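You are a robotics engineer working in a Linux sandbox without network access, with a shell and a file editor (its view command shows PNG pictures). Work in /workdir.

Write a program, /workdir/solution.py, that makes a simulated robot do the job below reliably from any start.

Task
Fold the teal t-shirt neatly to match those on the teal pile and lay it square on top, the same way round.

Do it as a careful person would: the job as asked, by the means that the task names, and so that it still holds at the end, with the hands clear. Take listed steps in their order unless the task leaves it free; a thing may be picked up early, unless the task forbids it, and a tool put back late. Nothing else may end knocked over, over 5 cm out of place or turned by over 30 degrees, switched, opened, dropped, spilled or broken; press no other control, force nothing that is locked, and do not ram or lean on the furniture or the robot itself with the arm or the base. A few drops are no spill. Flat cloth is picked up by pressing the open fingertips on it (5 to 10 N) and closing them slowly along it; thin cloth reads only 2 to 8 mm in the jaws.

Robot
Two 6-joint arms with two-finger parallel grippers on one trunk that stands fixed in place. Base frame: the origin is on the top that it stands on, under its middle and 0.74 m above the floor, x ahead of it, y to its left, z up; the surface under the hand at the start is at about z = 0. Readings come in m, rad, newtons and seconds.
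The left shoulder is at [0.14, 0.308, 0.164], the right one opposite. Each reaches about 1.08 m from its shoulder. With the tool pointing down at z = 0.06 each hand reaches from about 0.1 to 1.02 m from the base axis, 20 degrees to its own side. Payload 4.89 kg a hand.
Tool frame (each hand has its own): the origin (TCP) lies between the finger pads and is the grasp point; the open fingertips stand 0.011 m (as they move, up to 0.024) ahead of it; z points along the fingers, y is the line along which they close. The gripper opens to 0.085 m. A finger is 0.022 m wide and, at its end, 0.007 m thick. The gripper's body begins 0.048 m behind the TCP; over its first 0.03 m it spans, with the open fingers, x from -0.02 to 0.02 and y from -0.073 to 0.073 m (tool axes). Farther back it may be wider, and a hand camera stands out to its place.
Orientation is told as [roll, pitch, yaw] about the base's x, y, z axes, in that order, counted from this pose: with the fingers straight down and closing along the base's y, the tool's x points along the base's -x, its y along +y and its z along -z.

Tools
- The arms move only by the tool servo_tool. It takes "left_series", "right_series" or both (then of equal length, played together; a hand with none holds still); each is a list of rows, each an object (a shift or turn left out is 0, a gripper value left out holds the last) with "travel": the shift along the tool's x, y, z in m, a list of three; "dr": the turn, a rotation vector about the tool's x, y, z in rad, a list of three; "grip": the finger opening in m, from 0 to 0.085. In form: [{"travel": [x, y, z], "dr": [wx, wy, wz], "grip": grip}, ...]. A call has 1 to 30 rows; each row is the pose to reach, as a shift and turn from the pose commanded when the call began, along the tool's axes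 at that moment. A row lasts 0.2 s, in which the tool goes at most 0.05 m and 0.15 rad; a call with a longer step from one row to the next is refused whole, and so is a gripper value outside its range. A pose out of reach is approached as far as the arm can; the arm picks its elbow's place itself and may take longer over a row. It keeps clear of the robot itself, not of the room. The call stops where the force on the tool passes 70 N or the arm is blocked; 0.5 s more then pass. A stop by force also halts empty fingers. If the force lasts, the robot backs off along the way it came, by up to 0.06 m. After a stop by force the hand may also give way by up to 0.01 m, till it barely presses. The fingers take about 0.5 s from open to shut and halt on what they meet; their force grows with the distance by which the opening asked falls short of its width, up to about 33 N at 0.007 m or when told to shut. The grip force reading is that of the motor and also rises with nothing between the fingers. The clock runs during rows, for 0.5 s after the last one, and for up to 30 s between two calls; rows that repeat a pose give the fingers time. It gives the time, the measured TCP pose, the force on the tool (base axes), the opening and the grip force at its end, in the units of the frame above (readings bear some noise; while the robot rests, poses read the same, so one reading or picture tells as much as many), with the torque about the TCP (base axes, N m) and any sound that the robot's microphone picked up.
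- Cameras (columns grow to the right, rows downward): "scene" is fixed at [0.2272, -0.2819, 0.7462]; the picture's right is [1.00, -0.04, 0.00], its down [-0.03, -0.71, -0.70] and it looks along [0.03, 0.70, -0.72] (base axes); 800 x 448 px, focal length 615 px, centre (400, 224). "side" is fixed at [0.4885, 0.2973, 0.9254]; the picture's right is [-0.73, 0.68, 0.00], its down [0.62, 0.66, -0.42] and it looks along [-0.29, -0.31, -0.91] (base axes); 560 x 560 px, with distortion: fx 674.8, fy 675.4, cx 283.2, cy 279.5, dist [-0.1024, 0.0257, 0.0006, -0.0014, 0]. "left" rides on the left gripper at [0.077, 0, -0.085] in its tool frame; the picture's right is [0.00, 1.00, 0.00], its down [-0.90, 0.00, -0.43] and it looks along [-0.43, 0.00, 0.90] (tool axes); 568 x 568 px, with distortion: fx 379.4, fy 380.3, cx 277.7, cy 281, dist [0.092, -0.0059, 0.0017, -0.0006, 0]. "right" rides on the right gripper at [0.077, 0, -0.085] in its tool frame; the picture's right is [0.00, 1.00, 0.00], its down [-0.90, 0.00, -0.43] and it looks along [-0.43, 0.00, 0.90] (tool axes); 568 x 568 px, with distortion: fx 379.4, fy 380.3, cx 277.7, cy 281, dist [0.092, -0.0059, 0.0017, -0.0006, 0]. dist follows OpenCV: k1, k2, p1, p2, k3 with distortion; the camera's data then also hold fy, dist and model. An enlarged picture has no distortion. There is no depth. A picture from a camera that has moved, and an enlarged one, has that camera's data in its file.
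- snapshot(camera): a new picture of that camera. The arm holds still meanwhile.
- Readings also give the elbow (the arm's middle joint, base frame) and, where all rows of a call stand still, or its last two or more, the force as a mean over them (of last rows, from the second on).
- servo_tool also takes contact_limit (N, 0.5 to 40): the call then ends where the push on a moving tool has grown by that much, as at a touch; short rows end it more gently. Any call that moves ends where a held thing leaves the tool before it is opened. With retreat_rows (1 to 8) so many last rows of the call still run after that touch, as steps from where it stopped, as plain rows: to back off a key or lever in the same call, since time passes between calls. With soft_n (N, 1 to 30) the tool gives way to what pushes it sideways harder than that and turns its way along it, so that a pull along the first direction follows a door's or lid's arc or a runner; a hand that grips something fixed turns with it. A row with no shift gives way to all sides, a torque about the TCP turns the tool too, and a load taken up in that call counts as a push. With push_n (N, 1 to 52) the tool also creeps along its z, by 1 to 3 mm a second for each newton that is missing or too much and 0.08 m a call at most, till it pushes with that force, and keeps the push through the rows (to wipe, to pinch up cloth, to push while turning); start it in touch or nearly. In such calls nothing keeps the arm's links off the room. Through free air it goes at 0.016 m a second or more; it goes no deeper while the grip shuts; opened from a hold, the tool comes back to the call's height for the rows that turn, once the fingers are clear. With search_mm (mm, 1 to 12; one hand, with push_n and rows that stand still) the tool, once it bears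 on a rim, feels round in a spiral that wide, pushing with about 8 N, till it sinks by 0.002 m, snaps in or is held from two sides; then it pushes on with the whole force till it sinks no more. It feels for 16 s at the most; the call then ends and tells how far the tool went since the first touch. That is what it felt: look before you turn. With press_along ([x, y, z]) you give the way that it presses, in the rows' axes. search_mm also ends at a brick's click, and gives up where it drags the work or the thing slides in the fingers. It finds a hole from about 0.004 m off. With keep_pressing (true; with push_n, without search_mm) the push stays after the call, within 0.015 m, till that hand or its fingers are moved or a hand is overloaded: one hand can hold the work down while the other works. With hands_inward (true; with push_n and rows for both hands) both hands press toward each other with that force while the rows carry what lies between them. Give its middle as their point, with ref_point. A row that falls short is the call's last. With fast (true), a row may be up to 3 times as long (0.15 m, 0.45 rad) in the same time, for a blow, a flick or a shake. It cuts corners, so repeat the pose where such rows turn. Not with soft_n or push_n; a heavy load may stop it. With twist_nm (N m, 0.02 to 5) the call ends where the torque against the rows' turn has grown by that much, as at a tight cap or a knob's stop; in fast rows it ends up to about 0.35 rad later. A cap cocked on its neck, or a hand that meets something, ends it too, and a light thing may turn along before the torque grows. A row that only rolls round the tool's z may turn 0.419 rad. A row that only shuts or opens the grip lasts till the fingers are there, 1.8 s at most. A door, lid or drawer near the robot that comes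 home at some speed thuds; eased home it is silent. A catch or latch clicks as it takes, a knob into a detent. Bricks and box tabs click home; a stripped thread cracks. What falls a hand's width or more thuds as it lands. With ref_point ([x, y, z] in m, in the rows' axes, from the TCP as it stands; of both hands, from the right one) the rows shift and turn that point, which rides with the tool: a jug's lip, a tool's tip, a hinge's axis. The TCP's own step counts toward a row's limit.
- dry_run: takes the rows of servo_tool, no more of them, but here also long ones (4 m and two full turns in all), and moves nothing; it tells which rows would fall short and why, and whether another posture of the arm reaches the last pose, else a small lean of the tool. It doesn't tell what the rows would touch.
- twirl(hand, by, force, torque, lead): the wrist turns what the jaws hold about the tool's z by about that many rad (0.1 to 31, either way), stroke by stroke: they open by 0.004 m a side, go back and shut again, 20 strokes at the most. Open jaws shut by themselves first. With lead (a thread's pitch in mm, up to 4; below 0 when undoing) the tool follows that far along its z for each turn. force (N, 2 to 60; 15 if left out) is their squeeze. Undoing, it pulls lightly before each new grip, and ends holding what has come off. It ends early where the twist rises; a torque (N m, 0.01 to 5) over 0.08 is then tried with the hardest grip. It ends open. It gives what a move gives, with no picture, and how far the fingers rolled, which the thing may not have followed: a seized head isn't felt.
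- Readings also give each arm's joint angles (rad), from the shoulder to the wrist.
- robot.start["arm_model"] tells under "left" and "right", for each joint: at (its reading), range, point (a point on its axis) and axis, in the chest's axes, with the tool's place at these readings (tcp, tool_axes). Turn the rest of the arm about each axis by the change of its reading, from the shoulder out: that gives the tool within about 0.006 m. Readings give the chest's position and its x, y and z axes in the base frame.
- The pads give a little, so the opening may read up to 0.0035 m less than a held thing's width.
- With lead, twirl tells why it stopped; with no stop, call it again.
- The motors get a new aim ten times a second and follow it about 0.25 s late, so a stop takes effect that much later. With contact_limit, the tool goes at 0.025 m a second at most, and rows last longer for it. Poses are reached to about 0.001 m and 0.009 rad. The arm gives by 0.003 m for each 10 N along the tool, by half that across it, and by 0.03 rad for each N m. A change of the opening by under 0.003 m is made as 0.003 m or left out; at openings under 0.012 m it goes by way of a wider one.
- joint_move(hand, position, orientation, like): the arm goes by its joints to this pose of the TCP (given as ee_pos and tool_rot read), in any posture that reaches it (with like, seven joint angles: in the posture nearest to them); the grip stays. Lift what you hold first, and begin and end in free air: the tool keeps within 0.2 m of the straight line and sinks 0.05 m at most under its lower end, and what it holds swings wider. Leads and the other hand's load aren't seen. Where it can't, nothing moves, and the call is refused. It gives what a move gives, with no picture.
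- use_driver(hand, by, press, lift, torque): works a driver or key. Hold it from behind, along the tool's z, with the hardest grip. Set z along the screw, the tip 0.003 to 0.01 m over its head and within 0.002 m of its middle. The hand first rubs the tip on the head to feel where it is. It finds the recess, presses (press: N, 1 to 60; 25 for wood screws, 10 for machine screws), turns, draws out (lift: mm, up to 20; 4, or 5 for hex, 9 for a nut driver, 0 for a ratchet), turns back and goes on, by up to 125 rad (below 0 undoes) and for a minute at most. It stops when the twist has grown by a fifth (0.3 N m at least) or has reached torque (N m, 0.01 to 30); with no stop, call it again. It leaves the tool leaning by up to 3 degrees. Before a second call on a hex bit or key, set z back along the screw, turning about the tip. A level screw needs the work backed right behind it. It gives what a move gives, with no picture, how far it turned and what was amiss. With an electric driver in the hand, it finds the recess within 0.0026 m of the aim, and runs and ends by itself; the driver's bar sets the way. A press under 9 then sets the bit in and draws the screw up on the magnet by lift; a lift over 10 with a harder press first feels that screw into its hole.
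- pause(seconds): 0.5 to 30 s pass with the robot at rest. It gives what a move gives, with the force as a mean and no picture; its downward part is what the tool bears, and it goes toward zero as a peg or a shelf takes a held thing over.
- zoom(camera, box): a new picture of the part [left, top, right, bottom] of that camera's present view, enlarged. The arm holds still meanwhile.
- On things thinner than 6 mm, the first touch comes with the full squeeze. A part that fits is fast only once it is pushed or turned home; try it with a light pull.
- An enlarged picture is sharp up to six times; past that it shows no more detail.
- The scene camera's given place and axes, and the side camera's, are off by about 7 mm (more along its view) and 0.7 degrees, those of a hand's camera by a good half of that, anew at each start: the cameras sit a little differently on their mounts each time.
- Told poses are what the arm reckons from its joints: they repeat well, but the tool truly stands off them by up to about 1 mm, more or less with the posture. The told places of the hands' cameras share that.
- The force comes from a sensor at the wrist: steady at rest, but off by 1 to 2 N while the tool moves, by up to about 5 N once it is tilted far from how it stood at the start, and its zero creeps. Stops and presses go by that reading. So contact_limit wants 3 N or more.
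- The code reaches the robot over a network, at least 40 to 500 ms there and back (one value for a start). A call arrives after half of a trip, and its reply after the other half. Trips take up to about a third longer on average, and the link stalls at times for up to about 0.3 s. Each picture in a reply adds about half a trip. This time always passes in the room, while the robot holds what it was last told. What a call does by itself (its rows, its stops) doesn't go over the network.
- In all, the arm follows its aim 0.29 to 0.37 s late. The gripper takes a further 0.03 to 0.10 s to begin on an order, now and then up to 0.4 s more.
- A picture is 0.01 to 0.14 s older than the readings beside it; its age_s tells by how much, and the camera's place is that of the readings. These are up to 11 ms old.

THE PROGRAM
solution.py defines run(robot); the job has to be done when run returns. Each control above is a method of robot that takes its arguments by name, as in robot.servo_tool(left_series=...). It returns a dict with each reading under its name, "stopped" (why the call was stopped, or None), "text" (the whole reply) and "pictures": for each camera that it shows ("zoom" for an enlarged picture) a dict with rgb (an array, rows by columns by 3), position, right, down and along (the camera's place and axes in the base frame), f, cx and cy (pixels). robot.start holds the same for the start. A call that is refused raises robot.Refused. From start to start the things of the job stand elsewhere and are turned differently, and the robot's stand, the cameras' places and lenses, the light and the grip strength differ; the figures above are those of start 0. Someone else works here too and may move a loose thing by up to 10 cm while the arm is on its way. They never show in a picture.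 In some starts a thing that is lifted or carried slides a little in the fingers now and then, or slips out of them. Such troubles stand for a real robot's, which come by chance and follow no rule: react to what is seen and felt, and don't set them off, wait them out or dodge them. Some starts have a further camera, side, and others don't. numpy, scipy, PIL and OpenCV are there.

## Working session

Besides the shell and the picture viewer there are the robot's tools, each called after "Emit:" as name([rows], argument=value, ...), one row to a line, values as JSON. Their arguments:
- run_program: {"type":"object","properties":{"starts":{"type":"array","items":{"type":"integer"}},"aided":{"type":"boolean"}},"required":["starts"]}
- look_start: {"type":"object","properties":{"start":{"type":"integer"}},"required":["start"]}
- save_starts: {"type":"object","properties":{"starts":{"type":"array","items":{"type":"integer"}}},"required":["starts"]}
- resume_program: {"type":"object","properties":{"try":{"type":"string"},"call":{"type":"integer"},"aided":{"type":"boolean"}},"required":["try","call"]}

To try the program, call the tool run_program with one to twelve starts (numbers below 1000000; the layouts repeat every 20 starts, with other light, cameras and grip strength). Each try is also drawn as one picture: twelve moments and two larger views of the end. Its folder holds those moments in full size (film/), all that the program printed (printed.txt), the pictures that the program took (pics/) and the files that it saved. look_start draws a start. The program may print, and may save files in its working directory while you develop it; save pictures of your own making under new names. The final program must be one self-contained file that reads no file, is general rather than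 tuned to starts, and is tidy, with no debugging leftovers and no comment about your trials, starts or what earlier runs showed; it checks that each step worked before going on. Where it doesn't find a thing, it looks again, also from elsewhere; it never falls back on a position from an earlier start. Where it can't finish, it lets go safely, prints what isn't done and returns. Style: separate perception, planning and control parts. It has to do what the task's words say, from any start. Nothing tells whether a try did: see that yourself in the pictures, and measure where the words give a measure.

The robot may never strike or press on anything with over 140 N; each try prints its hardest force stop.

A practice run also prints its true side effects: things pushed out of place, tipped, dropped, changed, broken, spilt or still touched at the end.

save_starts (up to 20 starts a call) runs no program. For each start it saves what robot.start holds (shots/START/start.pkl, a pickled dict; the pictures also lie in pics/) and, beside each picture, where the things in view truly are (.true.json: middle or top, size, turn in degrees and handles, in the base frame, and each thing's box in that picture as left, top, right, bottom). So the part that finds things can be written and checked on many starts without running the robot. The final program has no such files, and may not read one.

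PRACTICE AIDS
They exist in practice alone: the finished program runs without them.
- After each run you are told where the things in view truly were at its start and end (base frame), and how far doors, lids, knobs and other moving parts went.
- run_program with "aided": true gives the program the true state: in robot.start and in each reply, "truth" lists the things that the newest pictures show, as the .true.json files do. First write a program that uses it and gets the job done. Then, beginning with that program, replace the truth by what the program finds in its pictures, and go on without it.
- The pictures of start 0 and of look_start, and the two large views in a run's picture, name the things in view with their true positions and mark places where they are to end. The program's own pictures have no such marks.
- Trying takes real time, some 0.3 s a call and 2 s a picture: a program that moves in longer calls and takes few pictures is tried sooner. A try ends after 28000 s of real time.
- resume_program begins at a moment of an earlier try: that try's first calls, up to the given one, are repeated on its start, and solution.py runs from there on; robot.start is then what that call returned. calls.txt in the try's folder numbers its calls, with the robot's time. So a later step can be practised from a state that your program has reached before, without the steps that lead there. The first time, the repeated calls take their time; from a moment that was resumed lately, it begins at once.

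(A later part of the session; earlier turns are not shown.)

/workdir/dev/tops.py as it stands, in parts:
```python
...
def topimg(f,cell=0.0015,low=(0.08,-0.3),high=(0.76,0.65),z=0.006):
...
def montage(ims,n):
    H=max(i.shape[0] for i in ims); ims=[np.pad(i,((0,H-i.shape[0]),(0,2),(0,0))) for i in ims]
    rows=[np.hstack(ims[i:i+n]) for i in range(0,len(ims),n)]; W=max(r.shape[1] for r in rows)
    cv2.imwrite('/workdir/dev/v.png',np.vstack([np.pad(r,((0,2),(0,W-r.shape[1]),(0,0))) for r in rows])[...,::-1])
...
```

Emit:
run_program(starts=[0,1,2,3,4,5,6,7,8,9,13,14], aided=true)

```text
start 0: the program ran to its end; ended at 109 s after 44 calls; force stops 0; side effects: none; picture: runs/009_start0/film.png
truly, at the start (base frame, m): teal t-shirt middle [0.268, 0.213, 0.026], its own corners (two of the hem, then the upper outer ends) [[0.223, 0.173, 0.006], [0.233, 0.226, 0.002], [0.288, 0.184, 0.001], [0.22, 0.351, 0.007]], the middle of its top edge [0.294, 0.262, 0.002], 20% lying open; folded teal t-shirt middle [0.231, -0.193, 0.031], turned -65.0 degrees; folded teal t-shirt middle [0.244, -0.195, 0.01], turned -68.0 degrees
truly, at the end (base frame, m): teal t-shirt middle [0.463, 0.131, 0.007], its own corners (two of the hem, then the upper outer ends) [[0.575, 0.369, 0.007], [0.336, 0.355, 0.002], [0.238, 0.047, 0.001], [0.463, 0.002, 0.01]], the middle of its top edge [0.462, -0.024, 0.002], 70% lying open; folded teal t-shirt middle [0.231, -0.193, 0.031], turned -65.0 degrees; folded teal t-shirt middle [0.244, -0.195, 0.01], turned -68.0 degrees
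abort too many setbacks

start 1: the program ran to its end; ended at 136 s after 64 calls; force stops 0; side effects: club tee is still touched; picture: runs/009_start1/film.png
truly, at the start (base frame, m): teal t-shirt middle [0.298, 0.238, 0.026], its own corners (two of the hem, then the upper outer ends) [[0.24, 0.224, 0.006], [0.273, 0.266, 0.002], [0.302, 0.204, 0.001], [0.317, 0.383, 0.007]], the middle of its top edge [0.343, 0.27, 0.002], 21% lying open; folded teal t-shirt middle [0.285, -0.275, 0.031], turned -70.0 degrees
truly, at the end (base frame, m): teal t-shirt middle [0.277, -0.285, 0.059], its own corners (two of the hem, then the upper outer ends) [[0.317, -0.208, 0.068], [0.361, -0.303, 0.071], [0.281, -0.246, 0.068], [0.325, -0.316, 0.053]], the middle of its top edge [0.326, -0.26, 0.075], 21% lying open; folded teal t-shirt middle [0.285, -0.275, 0.031], turned -70.0 degrees; folded teal t-shirt middle [0.298, -0.274, 0.01], turned -72.0 degrees
abort out of time

start 2: the program ran to its end; ended at 137 s after 62 calls; force stops 0; side effects: none; picture: runs/009_start2/film.png
truly, at the start (base frame, m): teal t-shirt middle [0.361, 0.224, 0.026], its own corners (two of the hem, then the upper outer ends) [[0.306, 0.203, 0.006], [0.334, 0.249, 0.002], [0.37, 0.19, 0.001], [0.365, 0.37, 0.007]], the middle of its top edge [0.403, 0.261, 0.002], 20% lying open; folded teal t-shirt middle [0.359, -0.25, 0.031], turned -118.0 degrees; folded teal t-shirt middle [0.364, -0.257, 0.01], turned -121.0 degrees
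truly, at the end (base frame, m): teal t-shirt middle [0.502, 0.115, 0.009], its own corners (two of the hem, then the upper outer ends) [[0.442, 0.363, 0.013], [0.547, 0.344, 0.006], [0.532, -0.036, 0.011], [0.543, 0.008, 0.022]], the middle of its top edge [0.481, -0.097, 0.002], 53% lying open; folded teal t-shirt middle [0.359, -0.25, 0.031], turned -118.0 degrees; folded teal t-shirt middle [0.364, -0.257, 0.01], turned -121.0 degrees
abort out of time

start 3: the program ran to its end; ended at 13 s after 10 calls; force stops 0; side effects: none; picture: runs/009_start3/film.png
truly, at the start (base frame, m): teal t-shirt middle [0.242, 0.289, 0.026], its own corners (two of the hem, then the upper outer ends) [[0.183, 0.288, 0.006], [0.225, 0.322, 0.002], [0.239, 0.254, 0.001], [0.295, 0.425, 0.007]], the middle of its top edge [0.294, 0.31, 0.002], 21% lying open
truly, at the end (base frame, m): teal t-shirt middle [0.242, 0.289, 0.026], its own corners (two of the hem, then the upper outer ends) [[0.183, 0.288, 0.006], [0.225, 0.322, 0.002], [0.239, 0.254, 0.001], [0.295, 0.425, 0.007]], the middle of its top edge [0.294, 0.31, 0.002], 21% lying open
abort too many setbacks

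start 4: the program ran to its end; ended at 137 s after 64 calls; force stops 0; side effects: none; picture: runs/009_start4/film.png
truly, at the start (base frame, m): teal t-shirt middle [0.344, 0.246, 0.026], its own corners (two of the hem, then the upper outer ends) [[0.284, 0.247, 0.006], [0.328, 0.279, 0.002], [0.34, 0.211, 0.001], [0.402, 0.38, 0.007]], the middle of its top edge [0.396, 0.265, 0.002], 20% lying open; folded teal t-shirt middle [0.31, -0.231, 0.031], turned -91.0 degrees; folded teal t-shirt middle [0.32, -0.241, 0.01], turned -94.0 degrees
truly, at the end (base frame, m): teal t-shirt middle [0.47, 0.126, 0.01], its own corners (two of the hem, then the upper outer ends) [[0.555, 0.358, 0.016], [0.357, 0.35, 0.002], [0.245, 0.054, 0.002], [0.479, -0.008, 0.005]], the middle of its top edge [0.458, -0.044, 0.004], 63% lying open; folded teal t-shirt middle [0.31, -0.231, 0.031], turned -91.0 degrees; folded teal t-shirt middle [0.32, -0.241, 0.01], turned -94.0 degrees
abort out of time

start 5: the program ran to its end; ended at 120 s after 49 calls; force stops 1, the hardest at 70 N; side effects: club tee is still touched; picture: runs/009_start5/film.png
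truly, at the start (base frame, m): teal t-shirt middle [0.272, 0.06, 0.026], its own corners (two of the hem, then the upper outer ends) [[0.214, 0.048, 0.006], [0.248, 0.089, 0.002], [0.276, 0.026, 0.001], [0.298, 0.204, 0.007]], the middle of its top edge [0.319, 0.091, 0.002], 20% lying open
truly, at the end (base frame, m): teal t-shirt middle [0.422, 0.125, 0.007], its own corners (two of the hem, then the upper outer ends) [[0.527, 0.359, 0.007], [0.299, 0.352, 0.008], [0.21, 0.044, 0.009], [0.423, -0.003, 0.005]], the middle of its top edge [0.431, -0.079, 0.002], 70% lying open
abort too many setbacks

start 6: the program ran to its end; ended at 140 s after 60 calls; force stops 0; side effects: club tee is still touched; picture: runs/009_start6/film.png
truly, at the start (base frame, m): teal t-shirt middle [0.351, 0.257, 0.026], its own corners (two of the hem, then the upper outer ends) [[0.309, 0.215, 0.006], [0.316, 0.269, 0.002], [0.373, 0.23, 0.001], [0.296, 0.392, 0.007]], the middle of its top edge [0.374, 0.308, 0.002], 20% lying open; folded teal t-shirt middle [0.297, -0.156, 0.031], turned -64.0 degrees; folded teal t-shirt middle [0.309, -0.158, 0.01], turned -66.0 degrees
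truly, at the end (base frame, m): teal t-shirt middle [0.196, -0.208, 0.153], its own corners (two of the hem, then the upper outer ends) [[0.171, -0.146, 0.242], [0.226, -0.244, 0.254], [0.2, -0.209, 0.204], [0.221, -0.257, 0.182]], the middle of its top edge [0.179, -0.184, 0.242], 8% lying open; folded teal t-shirt middle [0.296, -0.157, 0.031], turned -64.0 degrees; folded teal t-shirt middle [0.309, -0.158, 0.01], turned -66.0 degrees
abort out of time

start 7: the program ran to its end; ended at 82 s after 36 calls; force stops 0; side effects: none; picture: runs/009_start7/film.png
truly, at the start (base frame, m): teal t-shirt middle [0.272, 0.033, 0.026], its own corners (two of the hem, then the upper outer ends) [[0.213, 0.025, 0.006], [0.25, 0.063, 0.002], [0.273, -0.002, 0.001], [0.307, 0.175, 0.007]], the middle of its top edge [0.32, 0.06, 0.002], 21% lying open; folded teal t-shirt middle [0.317, -0.326, 0.031], turned -72.0 degrees
truly, at the end (base frame, m): teal t-shirt middle [0.475, 0.11, 0.006], its own corners (two of the hem, then the upper outer ends) [[0.36, 0.347, 0.003], [0.598, 0.347, 0.006], [0.452, -0.005, 0.028], [0.247, 0.04, 0.001]], the middle of its top edge [0.464, -0.083, 0.002], 70% lying open; folded teal t-shirt middle [0.317, -0.326, 0.031], turned -72.0 degrees; folded teal t-shirt middle [0.33, -0.323, 0.01], turned -75.0 degrees
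abort too many setbacks

start 8: the program ran to its end; ended at 117 s after 64 calls; force stops 0; side effects: club tee is still touched; picture: runs/009_start8/film.png
truly, at the start (base frame, m): teal t-shirt middle [0.292, 0.252, 0.026], its own corners (two of the hem, then the upper outer ends) [[0.25, 0.211, 0.006], [0.257, 0.264, 0.002], [0.314, 0.225, 0.001], [0.238, 0.388, 0.007]], the middle of its top edge [0.316, 0.303, 0.002], 21% lying open
truly, at the end (base frame, m): teal t-shirt middle [0.147, -0.165, 0.121], its own corners (two of the hem, then the upper outer ends) [[0.195, -0.103, 0.21], [0.143, -0.232, 0.215], [0.164, -0.165, 0.178], [0.147, -0.202, 0.163]], the middle of its top edge [0.165, -0.145, 0.209], 13% lying open; folded teal t-shirt middle [0.222, -0.179, 0.031], turned -100.0 degrees; folded teal t-shirt middle [0.23, -0.195, 0.01], turned -102.0 degrees
abort too many setbacks

start 9: the program ran to its end; ended at 23 s after 13 calls; force stops 0; side effects: club tee is still touched; picture: runs/009_start9/film.png
truly, at the start (base frame, m): teal t-shirt middle [0.271, 0.184, 0.026], its own corners (two of the hem, then the upper outer ends) [[0.213, 0.169, 0.006], [0.245, 0.212, 0.002], [0.276, 0.15, 0.001], [0.289, 0.329, 0.007]], the middle of its top edge [0.315, 0.217, 0.002], 20% lying open
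truly, at the end (base frame, m): teal t-shirt middle [0.437, -0.189, 0.215], its own corners (two of the hem, then the upper outer ends) [[0.385, -0.169, 0.182], [0.37, -0.17, 0.09], [0.438, -0.209, 0.001], [0.475, -0.174, 0.388]], the middle of its top edge [0.492, -0.155, 0.106], 10% lying open; folded teal t-shirt middle [0.318, -0.351, 0.031], turned -117.0 degrees; folded teal t-shirt middle [0.323, -0.358, 0.01], turned -120.0 degrees
abort too many setbacks

start 13: the program ran to its end; ended at 126 s after 64 calls; force stops 0; side effects: none; picture: runs/009_start13/film.png
truly, at the start (base frame, m): teal t-shirt middle [0.238, 0.17, 0.026], its own corners (two of the hem, then the upper outer ends) [[0.186, 0.141, 0.006], [0.208, 0.19, 0.002], [0.252, 0.137, 0.001], [0.223, 0.315, 0.007]], the middle of its top edge [0.275, 0.212, 0.002], 20% lying open; folded teal t-shirt middle [0.281, -0.236, 0.031], turned -66.0 degrees; folded teal t-shirt middle [0.294, -0.238, 0.01], turned -69.0 degrees
truly, at the end (base frame, m): teal t-shirt middle [0.266, -0.234, 0.058], its own corners (two of the hem, then the upper outer ends) [[0.335, -0.145, 0.061], [0.345, -0.232, 0.059], [0.286, -0.22, 0.051], [0.301, -0.266, 0.052]], the middle of its top edge [0.339, -0.186, 0.059], 26% lying open; folded teal t-shirt middle [0.281, -0.236, 0.031], turned -66.0 degrees; folded teal t-shirt middle [0.294, -0.238, 0.01], turned -69.0 degrees

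start 14: the program ran to its end; ended at 111 s after 46 calls; force stops 0; side effects: club tee is still touched; picture: runs/009_start14/film.png
truly, at the start (base frame, m): teal t-shirt middle [0.278, 0.147, 0.026], its own corners (two of the hem, then the upper outer ends) [[0.223, 0.123, 0.006], [0.249, 0.171, 0.002], [0.288, 0.114, 0.001], [0.274, 0.293, 0.007]], the middle of its top edge [0.317, 0.186, 0.002], 20% lying open
truly, at the end (base frame, m): teal t-shirt middle [0.524, 0.04, 0.006], its own corners (two of the hem, then the upper outer ends) [[0.495, -0.029, 0.005], [0.615, -0.157, 0.016], [0.286, -0.078, 0.013], [0.636, 0.293, 0.022]], the middle of its top edge [0.389, 0.187, 0.005], 73% lying open
abort too many setbacks
```

```bash
cd /workdir; for k in 0 1 2 3 4 5 6 7 8 9 13 14; do echo "=== $k"; grep -v '^\[' runs/009_start$k/log.txt | grep -vE "pile \[|mismatch (left|right) 0.0|wall|plan (take|hang|lay cost [0-9][0-9] margin 0.0.. \[\])|span|stopped in row .. .left hand.: the force on the tool changed|box 0|side -?1 False .0.2" | cut -c1-170 | tr '\n' ';' | sed 's/  */ /g; s/cpu [0-9.]*//g; s/# //g'; echo; done
```

```text
=== 0
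start 0 {'setbacks': 0, 'tmax': 135} 23:11:04; tail [0.488, 0.136] 1.355 [0.957, 0.071, 0.017, 0.038]; taut 0.574; sleeve [0.398, -0.05] 0.733 0.943 1; plan lay cost 24 margin 0.018 [0, 0.055, 0] ; box 1 [0.425, 0.164] 1.373 0.732 [0.349, 0.491] True; side 1 True [0.547, 0.83, 0.918, 0.971, 0.334];crease [ 0.004 -0.003 0.015 -0.048 0.054]; plan lay cost 23 margin 0.024 [0, 0.055, 0, 0] ; box 1 [0.419, 0.162] 1.471 0.759 [0.372, 0.453] False; side -1 True [0.508, 0.753, 0.972, 0.919, 0.315]; SETBACK the arms have no room;ABORT too many setbacks;
=== 1
start 1 {'setbacks': 0, 'tmax': 135, 'tilt': 0.05, 'spread': 0.01, 'D': (0.04, 0.002, 8), 'side_in': 0.02, 'E': (0.04, 0.005, 0), 'hem_in': 0.02} 23:10:25; tail [0.49, 0.154] 1.488 [0.956, 0.062, 0.02, 0.036]; taut 0.575; sleeve [0.396, -0.068] 0.767 0.976 1; plan lay cost 24 margin 0.018 [0, 0.055, 0] ; box 1 [0.43, 0.153] 1.4 0.711 [0.362, 0.489] True; side 1 True [0.6, 0.931, 0.86, 0.974, 0.327];crease [ 0.009 0.013 -0.002 -0.027 0.035]; unpleat [0.023, -0.034] width 0.213; plan fold cost 24 margin 0.025 [0.25, 0, 0] ; box 2 [0.49, 0.13] 1.479 0.924 [0.212, 0.472] True; plan fold cost 47 margin 0.019 [0, 0.45, -1, 0, 0] ; box 3 [0.477, 0.023] 1.475 0.918 [0.212, 0.254] True; plan lay cost 142 margin 0.000 [0.015, (0.7, 0.45), 1, 1] ;ABORT out of time;
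=== 2
start 2 {'setbacks': 0, 'tmax': 135, 'tilt': 0.05, 'spread': 0.01, 'D': (0.05, 0.004, 0), 'E': (0.04, 0.004, 6), 'hem_in': 0.02, 'F': (0.073, 0.007, 12)} 23:11:04; tail [0.506, 0.14] 1.42 [0.95, 0.062, 0.02, 0.032]; taut 0.562; sleeve [0.422, -0.069] 0.77 0.962 1; plan lay cost 22 margin 0.032 [0, 0.055, 0] ; box 1 [0.43, 0.153] 1.329 0.718 [0.352, 0.488] True; side 1 True [0.549, 0.661, 0.886, 0.967, 0.328];crease [ 0.004 -0.036 0.002 -0.032 0.037]; plan lay cost 22 margin 0.032 [0, 0.055, 0, 0] ; box 1 [0.439, 0.149] 1.454 0.746 [0.356, 0.472] False; side 1 True [0.534, 0.964, 0.959, 0.97, 0.324]; plan lay cost 22 margin 0.026 [0, 0.055, 0, 0] ; box 1 [0.423, 0.141] 1.496 0.733 [0.365, 0.465] True; side 1 True [0.564, 0.83, 0.924, 0.93, 0.336];crease [ 0.013 0.02 -0.007 -0.019 0.03 ]; unpleat [0.032, -0.03] width 0.216; plan fold cost 13 margin 0.023 [0.45, 0, 1] ;ABORT out of time;
=== 3
start 3 {'setbacks': 0, 'tmax': 135, 'tilt': 0.05, 'spread': 0.01, 'D': (0.04, 0.002, 8), 'side_in': 0.02, 'E': (0.04, 0.005, 0), 'hem_in': 0.02} 23:10:29; mismatch right 0.683; SETBACK the shirt has moved;ABORT too many setbacks;
=== 4
start 4 {'setbacks': 0, 'tmax': 135, 'tilt': 0.05, 'spread': 0.01, 'drift': 0.05, 'E': (0.04, 0.005, 0), 'hem_in': 0.02, 'corner_u': 0.085} 23:11:00; tail [0.48, 0.12] 1.454 [0.952, 0.066, 0.028, 0.04]; taut 0.549; sleeve [0.415, -0.076] 0.767 0.973 1; plan lay cost 23 margin 0.024 [0, 0.055, 0] ; box 1 [0.435, 0.161] 1.386 0.725 [0.368, 0.486] True; side 1 True [0.755, 0.886, 0.926, 0.957, 0.346];crease [ 0.005 0.032 -0.001 -0.021 0.031]; plan lay cost 22 margin 0.031 [0, 0.055, 0, 0] ; box 1 [0.423, 0.162] 1.42 0.769 [0.344, 0.449] False; side 1 True [0.484, 0.496, 0.856, 0.955, 0.33]; plan lay cost 25 margin 0.022 [0, 0.055, 0, 0] ; box 1 [0.431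, 0.143] 1.514 0.765 [0.377, 0.479] True; side 1 True [0.795, 0.924, 0.796, 0.971, 0.328];crease [ 0.01 0.039 -0.006 0.009 0.013]; plan lay cost 22 margin 0.023 [0, 0.055, 0, 0] ;ABORT out of time;
=== 5
start 5 {'setbacks': 0, 'tmax': 135, 'tilt': 0.05, 'spread': 0.01, 'D': (0.04, 0.002, 8), 'side_in': 0.02} 23:11:03; tail [0.44, 0.206] 1.42 [0.953, 0.066, 0.011, 0.037]; taut 0.546; sleeve [0.342, -0.087] 0.738 0.979 1; plan lay cost 47 margin 0.016 [0, 0.055, 0] ; box 1 [0.373, 0.18] 1.306 0.75 [0.353, 0.445] True; side 1 True [0.548, 0.699, 0.92, 0.969, 0.342];crease [ 0.007 -0.006 0.006 -0.067 0.036]; plan lay cost 33 margin 0.021 [0, 0.055, 0, 0] ; box 1 [0.384, 0.146] 1.482 0.747 [0.36, 0.468] False; side 1 True [0.498, 0.891, 0.954, 0.962, 0.314]; plan lay cost 32 margin 0.024 [0, 0.055, 1, 0] ; !! STOP stopped in row 9 (left hand): the force on the tool passed its limit at 70 N (the readings are from after the stop); the commanded pose is now the measured o; SETBACK stopped in row 9 (left hand): the force on the tool passed its limit at 70 N (the readings are from after the stop); the commanded pose is now the measured on;ABORT too many setbacks;
=== 6
start 6 {'setbacks': 0, 'tmax': 135, 'tilt': 0.05, 'spread': 0.01, 'drag': 0.09, 'D': (0.04, 0.002, 8), 'side_in': 0.02, 'F': (0.073, 0.005, 8)} 23:10:59; tail [0.486, 0.122] 1.318 [0.945, 0.063, 0.021, 0.037]; taut 0.543; sleeve [0.399, -0.057] 0.726 0.905 1; plan lay cost 28 margin 0.020 [0, 0.09, 0] ; box 1 [0.437, 0.248] 1.369 0.714 [0.371, 0.479] True; side 1 True [0.529, 0.902, 0.902, 0.966, 0.318];crease [ 0.007 0.02 0.003 -0.036 0.032]; unpleat [0.024, -0.044] width 0.216; plan fold cost 19 margin 0.025 [0.45, 0, 0] ; box 2 [0.514, 0.215] 1.506 0.884 [0.226, 0.463] True; plan fold cost 51 margin 0.021 [0.4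, 0.45, -1, 0, 0] ; box 3 [0.503, 0.101] 1.539 0.901 [0.222, 0.24] True; plan lay cost 63 margin 0.016 [0.0, (0.4, 0.45), 1, 1] ; mismatch left 0.128;ABORT out of time;
=== 7
start 7 {'setbacks': 0, 'tmax': 135, 'tilt': 0.05, 'spread': 0.01, 'bottom': 0.08, 'c_lean': 0.6, 'E': (0.04, 0.004, 6), 'hem_in': 0.02, 'D': (0.04, 0.002, 8), 'side_in':; tail [0.45, 0.154] 1.625 [0.951, 0.076, 0.011, 0.037]; taut 0.559; sleeve [0.393, -0.073] 0.709 0.949 1; plan lay cost 23 margin 0.022 [0, 0.055, 0] ; box 1 [0.445, 0.156] 1.326 0.741 [0.35, 0.482] True; side -1 True [0.496, 0.705, 0.935, 0.85, 0.313]; plan lay cost 1454 margin -0.012 [0.5, 0.055, 0, 1] ; plan lay cost 1491 margin -0.012 [0.5, 0.055, 0, 1] ; plan lay cost 1497 margin -0.012 [0.5, 0.035, 0, 1] ; plan lay cost 1503 margin -0.012 [0.5, 0.015, 0, 1] ; plan lay cost 1507 margin -0.012 [0.5, 0.0, 0, 1] ; SETBACK the arms have no room;ABORT too many setbacks;
=== 8
start 8 {'setbacks': 0, 'tmax': 135, 'tilt': 0.09, 'spread': 0.012, 'D': (0.05, 0.004, 0), 'E': (0.04, 0.005, 0), 'hem_in': 0.02, 'apart': 0.005} 23:10:28; tail [0.468, 0.152] 1.571 [0.952, 0.069, 0.026, 0.041]; taut 0.578; sleeve [0.412, -0.058] 0.752 0.969 1; plan lay cost 25 margin 0.018 [0, 0.055, 0] ; box 1 [0.437, 0.157] 1.471 0.71 [0.386, 0.463] True; side 1 True [0.557, 0.883, 0.889, 0.973, 0.319];crease [ 0.008 0.02 -0.004 -0.036 0.027]; unpleat [0.017, -0.047] width 0.216; plan fold cost 23 margin 0.029 [0.25, 0, 1] ; box 2 [0.51, 0.139] 1.535 0.866 [0.242, 0.46] True; plan fold cost 48 margin 0.018 [0, 0.45, -1, 0, 0] ; box 3 [0.503, 0.038] 1.571 0.874 [0.242, 0.256] True; plan lay cost 101 margin 0.013 [0.0, (0.4, 0.45), 1, 1] ; plan lay cost 102 margin 0.013 [0.0, (0.4, 0.45), 1, 1] ; !! right hand out of reach, approached as far as the arm can: row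 2 (row 2: the arm would meet the robot's body; short by 0.029 m and 0.052 rad); SETBACK left hand fell short;ABORT too many setbacks;
=== 9
start 9 {'setbacks': 0, 'tmax': 135, 'drift': 0.05, 'spread': 0.01, 'D': (0.04, 0.002, 8), 'side_in': 0.02, 'E': (0.04, 0.004, 6), 'hem_in': 0.02, 'corner_u': 0.085, 'cor; SETBACK no corner trails on the table;ABORT too many setbacks;
=== 13
start 13 {'setbacks': 0, 'tmax': 135, 'tilt': 0.05, 'spread': 0.01, 'sleeve': (0.225, 0.108), 'E': (0.04, 0.005, 0), 'hem_in': 0.02, 'low': 0.022} 23:11:04; tail [0.45, 0.13] 1.545 [0.957, 0.067, 0.013, 0.031]; taut 0.558; sleeve [0.397, -0.067] 0.746 0.962 1; plan lay cost 24 margin 0.022 [0, 0.055, 0] ; box 1 [0.439, 0.164] 1.341 0.737 [0.348, 0.493] True; side 1 True [0.63, 0.723, 0.946, 0.969, 0.328];crease [ 0.005 -0.002 0.005 -0.031 0.038]; unpleat [0.02, -0.022] width 0.207; plan fold cost 14 margin 0.031 [0.45, 0, 0] ; box 2 [0.51, 0.143] 1.415 0.9 [0.212, 0.487] True; plan fold cost 70 margin 0.018 [0, 0.45, -1, 0, 0] ; box 3 [0.486, 0.03] 1.463 0.907 [0.222, 0.252] True; plan lay cost 79 margin 0.006 [0.0, (0.4, 0.45), 1, 1] ;DONE True;
=== 14
start 14 {'setbacks': 0, 'tmax': 135, 'tilt': 0.05, 'spread': 0.01, 'sleeve': (0.24, 0.14), 'D': (0.04, 0.002, 8), 'side_in': 0.02, 'E': (0.04, 0.005, 0), 'hem_in': 0.02,; tail [0.46, 0.134] 1.598 [0.954, 0.069, 0.013, 0.042]; taut 0.546; sleeve [0.409, -0.091] 0.737 0.965 1; plan lay cost 22 margin 0.027 [0, 0.055, 0] ; box 1 [0.431, 0.169] 1.349 0.726 [0.342, 0.435] True; side 1 False [0.474, 0.584, 0.683, 0.966, 0.342]; tail [0.494, 0.028] 0.523 [0.953, 0.071, 0.003, 0.063]; taut 0.493; sleeve [0.386, 0.194] -0.732 0.921 -1; SETBACK the sleeve is in the wrong hand;ABORT too many setbacks;
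```

```bash
cd /workdir; f=""; for k in 0 1 2 4 5 6 7 8 13 14; do f="$f $(ls runs/009_start$k/*shirt1.pkl | head -1)"; done; cat dev/tops2.py; python dev/tops2.py 4 $f
```

```text
import sys; sys.path[:0]=['/workdir/dev']
from tops import *
montage([topimg(f,0.0016,(0.1,-0.2),(0.7,0.5)) for f in sys.argv[2:]],int(sys.argv[1]))
```

View /workdir/dev/v.png

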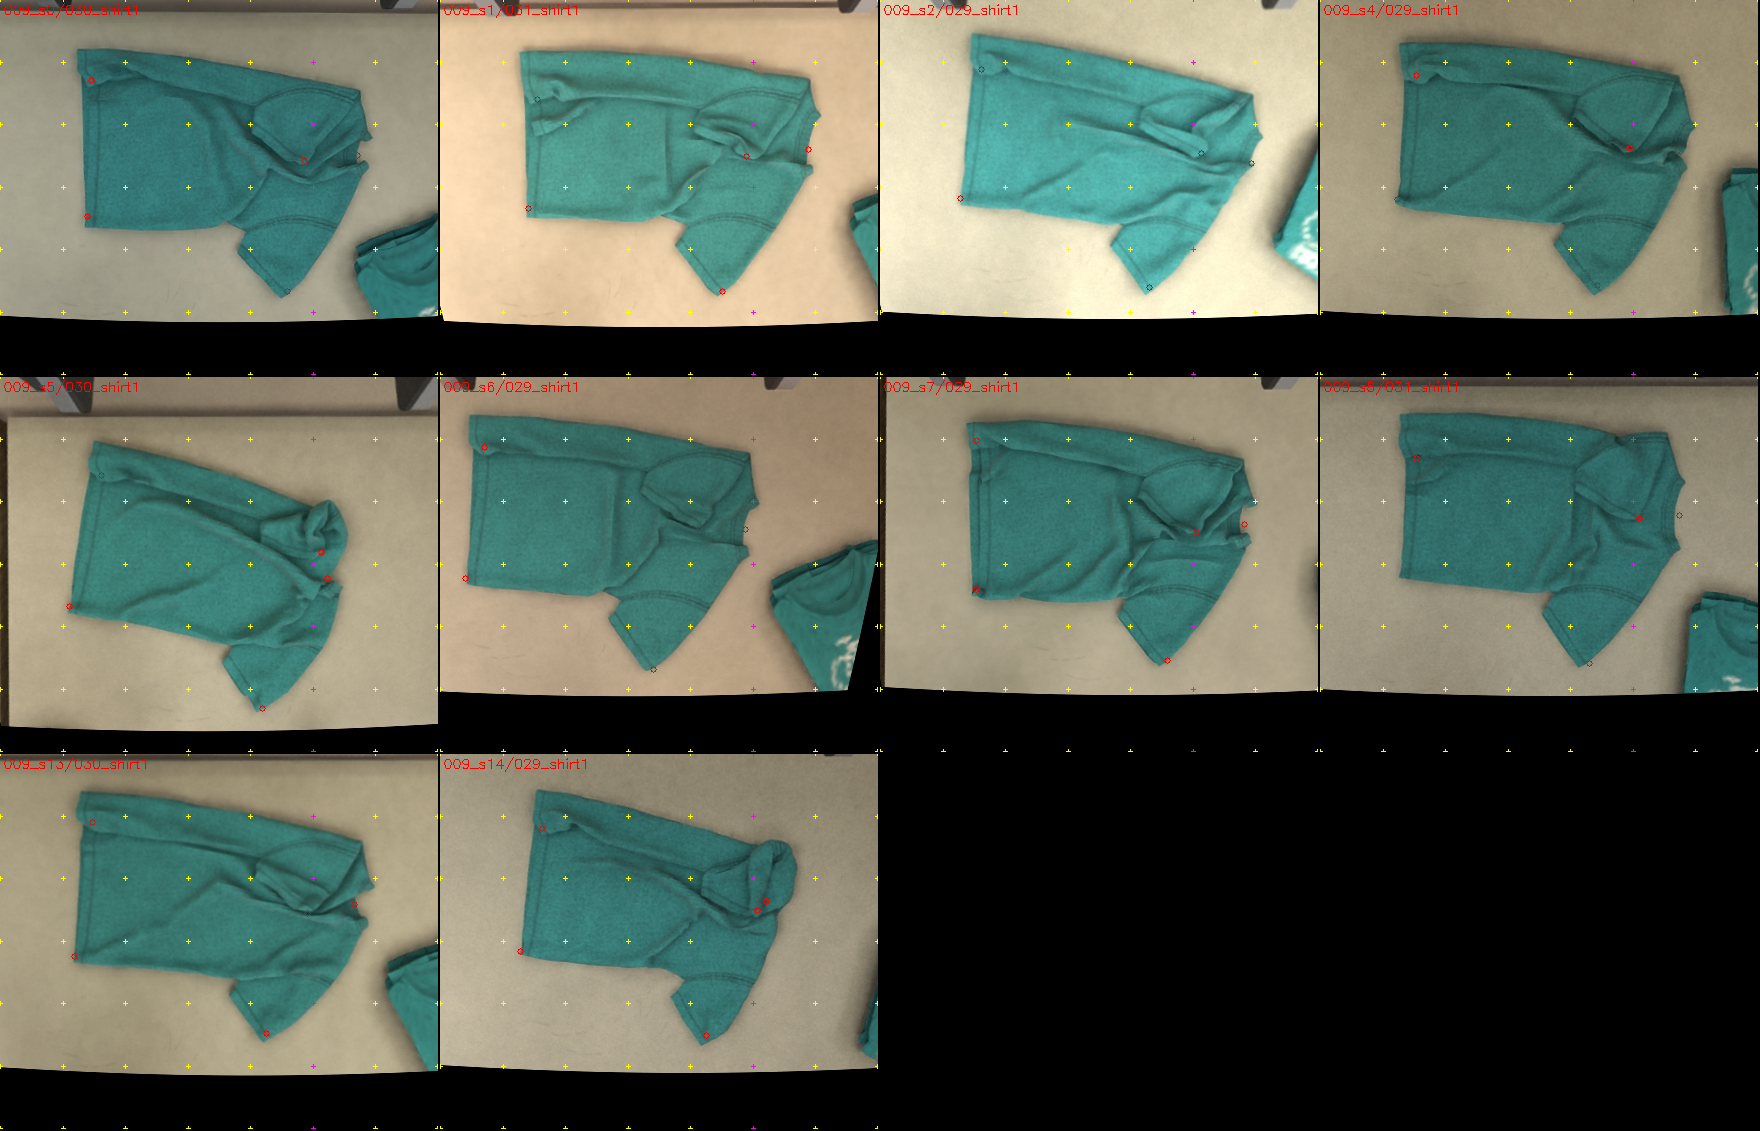

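```bash
cd /workdir; ls runs/005_start0 | tr '\n' ' '; f=""; for k in 0 1 12 15 16 18 2 3 4 6 7 9; do f="$f $(ls runs/005_start$k/*{half,side,flat}*.pkl 2>/dev/null| head -1)"; done;  for k in 0 1 3 5 8 10 11 13 15 17; do f="$f $(ls runs/008_start$k/*shirt1.pkl 2>/dev/null| head -1)"; done; echo $f; cat > dev/tops3.py <<'E'
import sys; sys.path[:0]=['/workdir/dev']
from tops import *
montage([topimg(f,0.0022,(0.1,-0.17),(0.7,0.47)) for f in sys.argv[2:]],int(sys.argv[1]))
E
python dev/tops3.py 6 $f; grep -n "def lay_and\|def side" -A45 dev/src_005/job.py | head -70; sed -n 1,6p dev/exp4.py | cut -c1-600
```

```text
002_pile.pkl 003_heap.pkl 005_heap2.pkl 009_tail.pkl 015_diag.pkl 022_half.pkl 028_strip.pkl 034_packet.pkl 035_pile.pkl 042_piled.pkl calls.txt film film.png log.txt pics printed.txt solution.py runs/005_start0/022_half.pkl runs/005_start1/022_half.pkl runs/005_start12/022_half.pkl runs/005_start15/022_half.pkl runs/005_start16/022_half.pkl runs/005_start18/022_half.pkl runs/005_start2/022_half.pkl runs/005_start3/022_half.pkl runs/005_start4/022_half.pkl runs/005_start6/022_half.pkl runs/005_start7/022_half.pkl runs/008_start0/027_shirt1.pkl runs/008_start1/027_shirt1.pkl runs/008_start3/027_shirt1.pkl runs/008_start5/027_shirt1.pkl runs/008_start8/034_shirt1.pkl runs/008_start10/027_shirt1.pkl runs/008_start11/027_shirt1.pkl runs/008_start13/027_shirt1.pkl runs/008_start15/037_shirt1.pkl runs/008_start17/027_shirt1.pkl
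import sys,time,traceback
sys.path[:0]=['/workdir/dev','/workdir/dev/src']
import job,moves,numpy as np
from spy import Spy,log
from dbg import explain
BASE=dict(moves.TUNE)
```

View /workdir/dev/v.png

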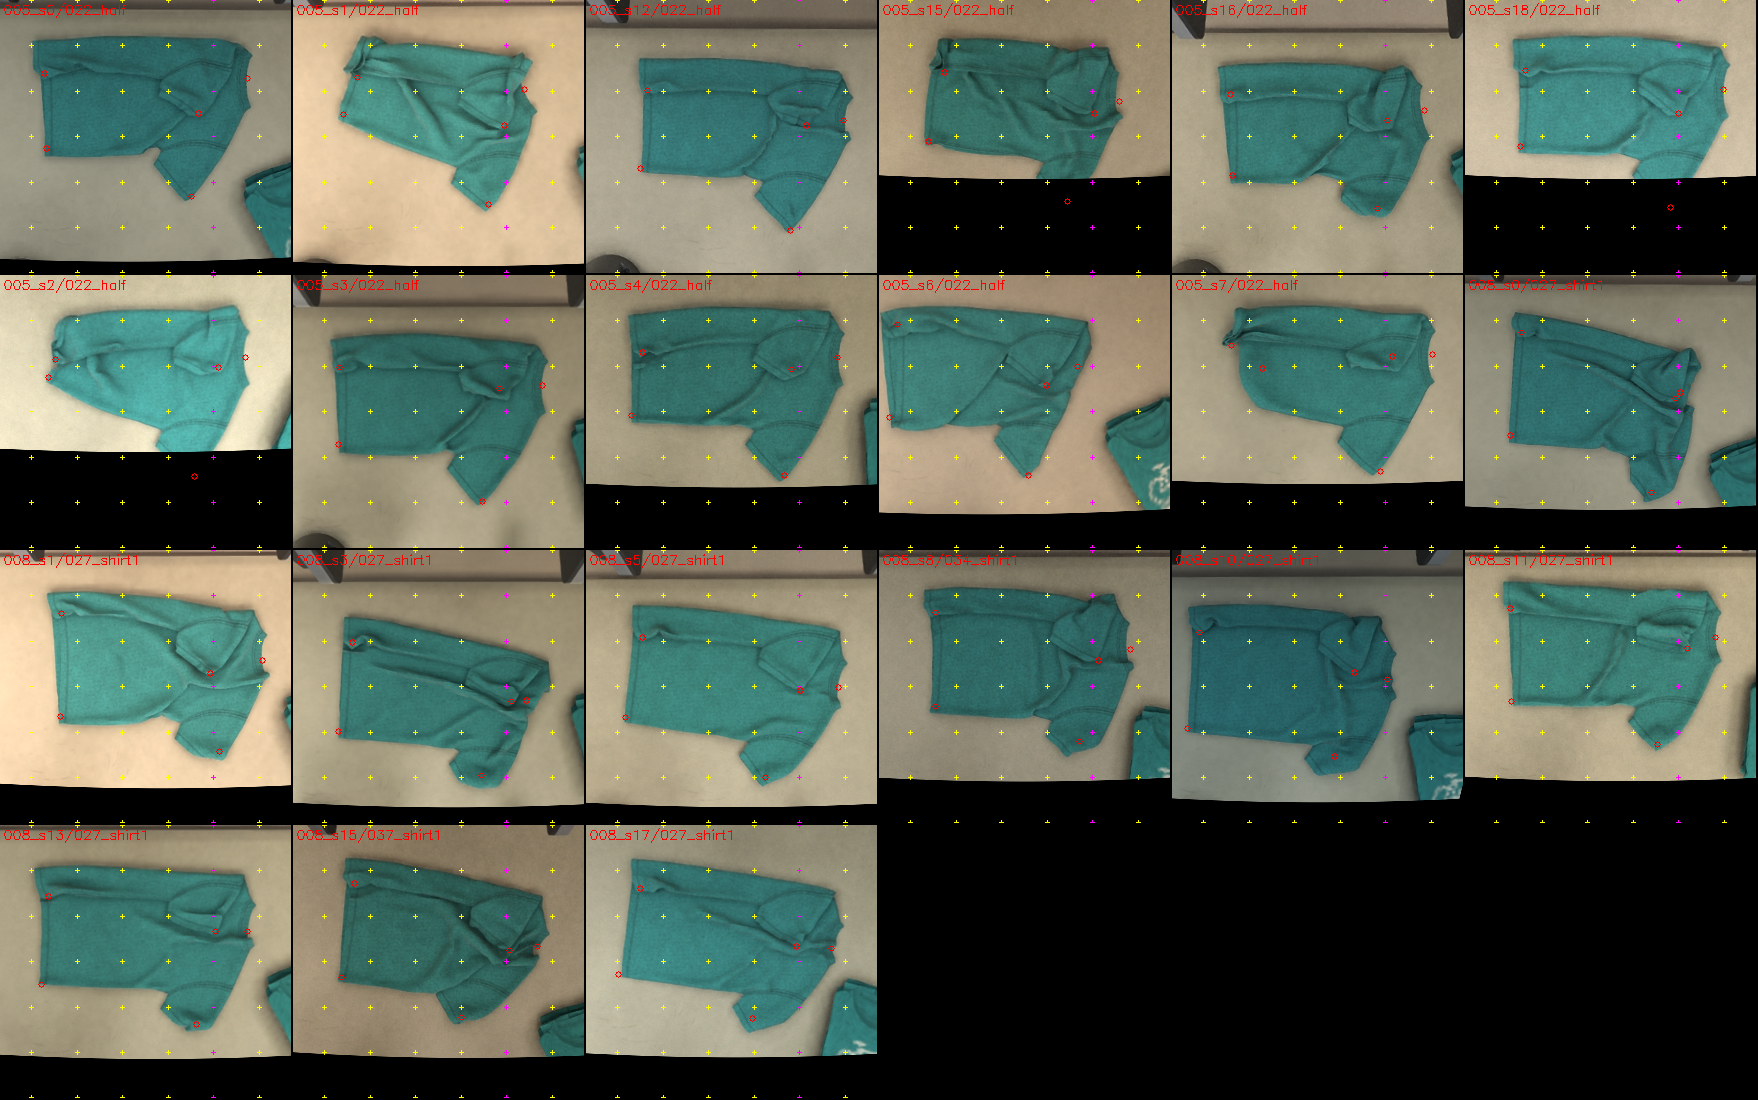

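```bash
cd /workdir; sed -n 88,110p dev/src_005/moves.py; grep -n "def " dev/src_005/job.py; grep -n "def first_side\|def side_lay\|def lay_side\|def fold_far" -A50 dev/src_005/job.py | head -70; sed -n 7,30p dev/exp4.py | cut -c1-700; grep -A8 "015 snaps\|15 snaps" runs/005_start18/log.txt | cut -c1-200;  grep -A16 "diag {" runs/009_start13/log.txt | cut -c1-200
```

```text
        it touches down lag short of that. heights gives each hand's first and last height."""
        for share in np.linspace(0, 1, rows + 1)[1:]:
            goals = {}
            for hand, (top, bottom) in heights.items():
                z = bottom + (top - bottom) * (1 - share) ** 1.3
                short = sag(z, lengths[hand]) + lag * (1 - share)
                goals[hand] = dict(at=(*(ends[hand] - short * direction(way)), surface + z),
                                   roll=self.lean(hand, way, np.interp(share, (0, 1), leans)), load=z * (share < 0.5))
            self.to(goals, step=0.07)
        return self

    def fold(self, ends, toward, height, rows, lean):
        """Swings held edges over to their ends; toward is the heading from there to the crease."""
        starts = {h: self.at(h)[:3].copy() for h in ends}
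        for angle in np.linspace(0, np.pi, rows + 1)[1:]:
            share, goals = (1 - np.cos(angle)) / 2, {}
            for hand, end in ends.items():
                span = np.r_[end, height] - starts[hand]
                arch = TUNE["arc"] * max(np.linalg.norm(span[:2]) / 2 - 0.01, 0) * np.sin(angle)
                goals[hand] = dict(at=starts[hand] + share * span + (0, 0, arch),
                                   roll=self.lean(hand, toward, lean * angle / np.pi))
            self.to(goals, step=0.07)
        return self
9:def note(*words):
14:    def __init__(self, robot):
24:    def choose(self, build, *choices):
32:    def play(self, piece, holding=(), **options):
40:    def perform(self, plan, holding=()):
46:    def view(self, hand, tag):
52:    def posts(self):
57:    def go_to_posts(self):
58:        def posts(moves, first):
62:    def locate_pile(self):
69:    def shirt_in(self, hand, tag, z=0.005):
77:    def free_from(self, x):
82:    def layout(self):
86:    def beside_pile(self, shirt, outline, margin=0.025):
94:    def hang_and_trail(self, tip, angle):
102:        def hang(moves, yaw, park, y):
116:    def stretch_and_lay(self):
129:        def take(moves, yaw):
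139:        def lay(moves, look_yaw, look_pitch):
148:    def pull_taut(self):
155:    def lay_face_down(self, shirt, side, hem_held):
172:        def lay(moves, right_yaw, left_yaw, lag):
196:    def fold_over(self, anchor_sets, angle, ends_for, height, rows, thick=0.002):
198:        def fold(moves, anchors, left, right, lean):
208:    def fold_near_side(self, blob, shirt, far_edge):
217:        def ends_for(anchor):
222:    def fold_hem(self, blob, box, size):
228:        def ends_for(anchor):
233:    def turn_onto_pile(self, blob, box, size):
243:        def lay(moves, left, right, lean, shift):
281:    def pull_back(self, shift):
285:        def pull(moves, yaw, park, lean):
302:    def look_at_shirt(self, tag):
306:    def work(self):
311:        def aside(moves):
VAR={0:dict(turn=0.8),1:dict(turn=1.5,turn2=2.0,brush=0.0,thick=0.002),2:dict(turn=0.8,sleeve=(0.225,0.125),thick=0.010),3:dict(turn=0.1,turn2=-0.6,sleeve=(0.205,0.115)),
 4:dict(turn=1.5,sleeve=(0.225,0.125),arc=0.7,shift=0.04,back=0.008),6:dict(turn=0.1,turn2=-0.6,brush=0.0,hem_in=0.02),7:dict(turn=1.5,turn2=2.0,sleeve=(0.205,0.115),thick=0.002,rows=4),
 9:dict(turn=0.1,hem_in=0.04,arc=0.95,shift=0.04,back='pinch'),12:dict(turn=0.8,sleeve=(0.205,0.115),brush=0.0,drag=0.07),15:dict(turn=1.5,thick=0.010,corner_in=0.03),
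 16:dict(turn=0.1,sleeve=(0.225,0.125),rows=4),18:dict(turn=0.8,drag=0.07,corner_in=0.06,thick=0.004)}
def note(*w):
    if w[0]=='plan':
        _,name,plan,choice,cell=w
        log('  plan',name,'cost %.0f margin %.3f'%(plan.cost,plan.margin),[c if not isinstance(c,(float,np.floating)) else round(float(c),2) for c in choice if not isinstance(c,dict)],'cpu %.1f'%time.process_time())
        if plan.margin<0.003: explain(cell,plan,0.003,log)
    else: log('  #',*w)
job.note=note
def run(robot):
    s=Spy(robot); moves.TUNE.update(BASE); moves.TUNE.update(VAR.get(s.k,{})); log('start',s.k,VAR.get(s.k))
    j=job.Job(s)
    if hasattr(robot,"fake"): robot.job=j
    log('wall',j.wall,'left',j.left_edge)
    if not hasattr(robot,'fake'):
        from calib import calib
        calib(j,s)
    try: j.work(); log('DONE')
    except job.Setback as e:
        log('SETBACK',e); print('setback',e)
        for h in job.HANDS: j.view(h,'fail')
    except Exception: log(traceback.format_exc()); print('crash')
[15 snaps] 9s diag {centre: [0.545,0.081,0.005],top_z: 0.033,own_corners: [[0.491,0.138,0.002],[0.64,0.361,0.021],[0.314,0.181,0.011],[0.669,-0.178,0.01]],lies_open: 0.7,neck: [0.418,-0.077,0.002]}
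  # sleeve [0.431, -0.095] 0.789 0.842 1
  plan lay cost 21 margin 0.024 [0.79, None, 0.07] cpu 5.0
[16 servo] 62s n7 sim 3.7 t=44.2 l [0.637,0.369,0.042] [-0.4,-0.1,0.0] F[-0.1,0.7,-1.7] o0.0032 r [0.326,0.183,0.048] [-0.0,0.0,0.8] F[0.2,0.0,0.7] o0.0505
[17 servo] 51s n11 sim 3.1 t=47.3 l [0.637,0.369,0.042] [-0.4,-0.1,0.0] F[0.0,0.2,-1.8] o0.0032 r [0.343,0.166,0.038] [-0.0,-0.0,0.8] F[0.3,-0.1,0.0] o0.0035
[18 servo] 96s n20 sim 4.8 t=52.1 l [0.26,0.328,0.502] [0.0,0.0,1.6] F[0.2,0.1,-0.7] o0.0032 r [0.164,0.004,0.581] [0.0,0.0,1.6] F[0.3,0.0,0.1] o0.0035
[19 servo] 117s n23 sim 5.5 t=57.6 l [0.554,0.33,0.033] [-0.4,-0.0,1.6] F[1.1,0.3,-0.4] o0.0032 r [0.476,0.004,0.034] [-0.4,0.0,1.6] F[0.5,0.6,1.0] o0.0035
[20 servo] 43s n7 sim 2.3 t=59.9 l [0.512,0.33,0.091] [0.0,-0.0,1.6] F[0.5,0.3,-1.1] o0.0395 r [0.433,0.004,0.091] [0.0,0.0,1.6] F[0.5,-0.1,-0.6] o0.04
  plan posts cost 8 margin 0.068 [None] cpu 5.3
[19 snaps] 4s diag {centre: [0.535,0.091,0.005],top_z: 0.043,own_corners: [[0.491,0.137,0.002],[0.637,0.362,0.027],[0.3,0.195,0.012],[0.672,-0.17,0.002]],lies_open: 0.72,neck: [0.405,-0.065,0.002]}
  # sleeve [0.397, -0.067] 0.746 0.962 1
  plan lay cost 24 margin 0.022 [0, 0.055, 0] cpu 5.4
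[20 servo] 26s n5 sim 2.5 t=46.5 l [0.623,0.371,0.044] [-0.4,-0.4,0.0] F[-0.4,-1.2,-0.2] o0.0028 r [0.306,0.19,0.132] [-0.0,0.0,0.7] F[0.3,0.0,0.7] o0.05
[21 snaps] 5s near {centre: [0.535,0.091,0.005],top_z: 0.043,own_corners: [[0.491,0.137,0.002],[0.638,0.363,0.027],[0.3,0.195,0.012],[0.672,-0.17,0.002]],lies_open: 0.72,neck: [0.405,-0.065,0.002]}
  # mismatch right 0.0
[22 servo] 39s n4 sim 1.7 t=48.2 l [0.623,0.371,0.044] [-0.4,-0.4,0.0] F[-0.5,-1.4,0.1] o0.0028 r [0.307,0.19,0.026] [-0.0,0.0,0.7] F[-0.1,0.4,0.7] o0.05
[23 servo] 83s n11 sim 3.0 t=51.2 l [0.623,0.371,0.044] [-0.4,-0.4,0.0] F[-0.4,-1.3,0.0] o0.0028 r [0.322,0.174,0.026] [-0.1,-0.0,0.7] F[-1.9,2.1,7.8] o0.0032
[24 servo] 51s n4 sim 1.5 t=52.7 l [0.623,0.369,0.104] [-0.4,-0.4,-0.0] F[-0.8,-1.0,-0.7] o0.0028 r [0.323,0.172,0.101] [-0.1,0.0,0.7] F[0.0,0.0,0.1] o0.0032
[25 servo] 137s n18 sim 4.4 t=57.1 l [0.282,0.356,0.559] [0.0,0.0,1.6] F[-0.2,-0.4,0.3] o0.0028 r [0.186,0.005,0.58] [0.0,0.0,1.6] F[0.1,0.4,-0.4] o0.0028
[26 servo] 179s n22 sim 5.2 t=62.3 l [0.582,0.354,0.033] [-0.4,0.0,1.6] F[-0.5,-0.9,1.5] o0.0028 r [0.509,0.001,0.033] [-0.4,0.0,1.6] F[-0.4,0.5,2.6] o0.0028
[27 servo] 61s n7 sim 2.2 t=64.5 l [0.539,0.354,0.091] [-0.0,0.0,1.6] F[-0.4,0.2,0.1] o0.0407 r [0.466,0.001,0.09] [-0.0,0.0,1.6] F[-0.2,0.7,-0.1] o0.0396
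[28 servo] 7s n7 sim 2.5 t=67.0 l [0.48,0.136,0.513] [0.0,0.2,-0.0] F[-0.2,0.9,0.1] o0.0853 r [0.337,-0.21,0.413] [-0.0,0.2,0.3] F[0.4,0.4,-0.9] o0.0853
[29 snaps] 2s pile {centre: [0.47,0.13,0.007],top_z: 0.036,own_corners: [[0.376,0.381,0.002],[0.591,0.353,0.014],[0.445,0.009,0.035],[0.252,0.075,0.001]],lies_open: 0.69,neck: [0.459,-0.067,0.002]}
  # pile [0.279, -0.233] -68.199 0.888
[30 snaps] 2s shirt1 {centre: [0.47,0.13,0.007],top_z: 0.036,own_corners: [[0.376,0.381,0.002],[0.591,0.353,0.014],[0.445,0.009,0.035],[0.252,0.075,0.001]],lies_open: 0.69,neck: [0.459,-0.067,0.002]}
  # box 1 [0.439, 0.164] 1.341 0.737 [0.348, 0.493] True
```

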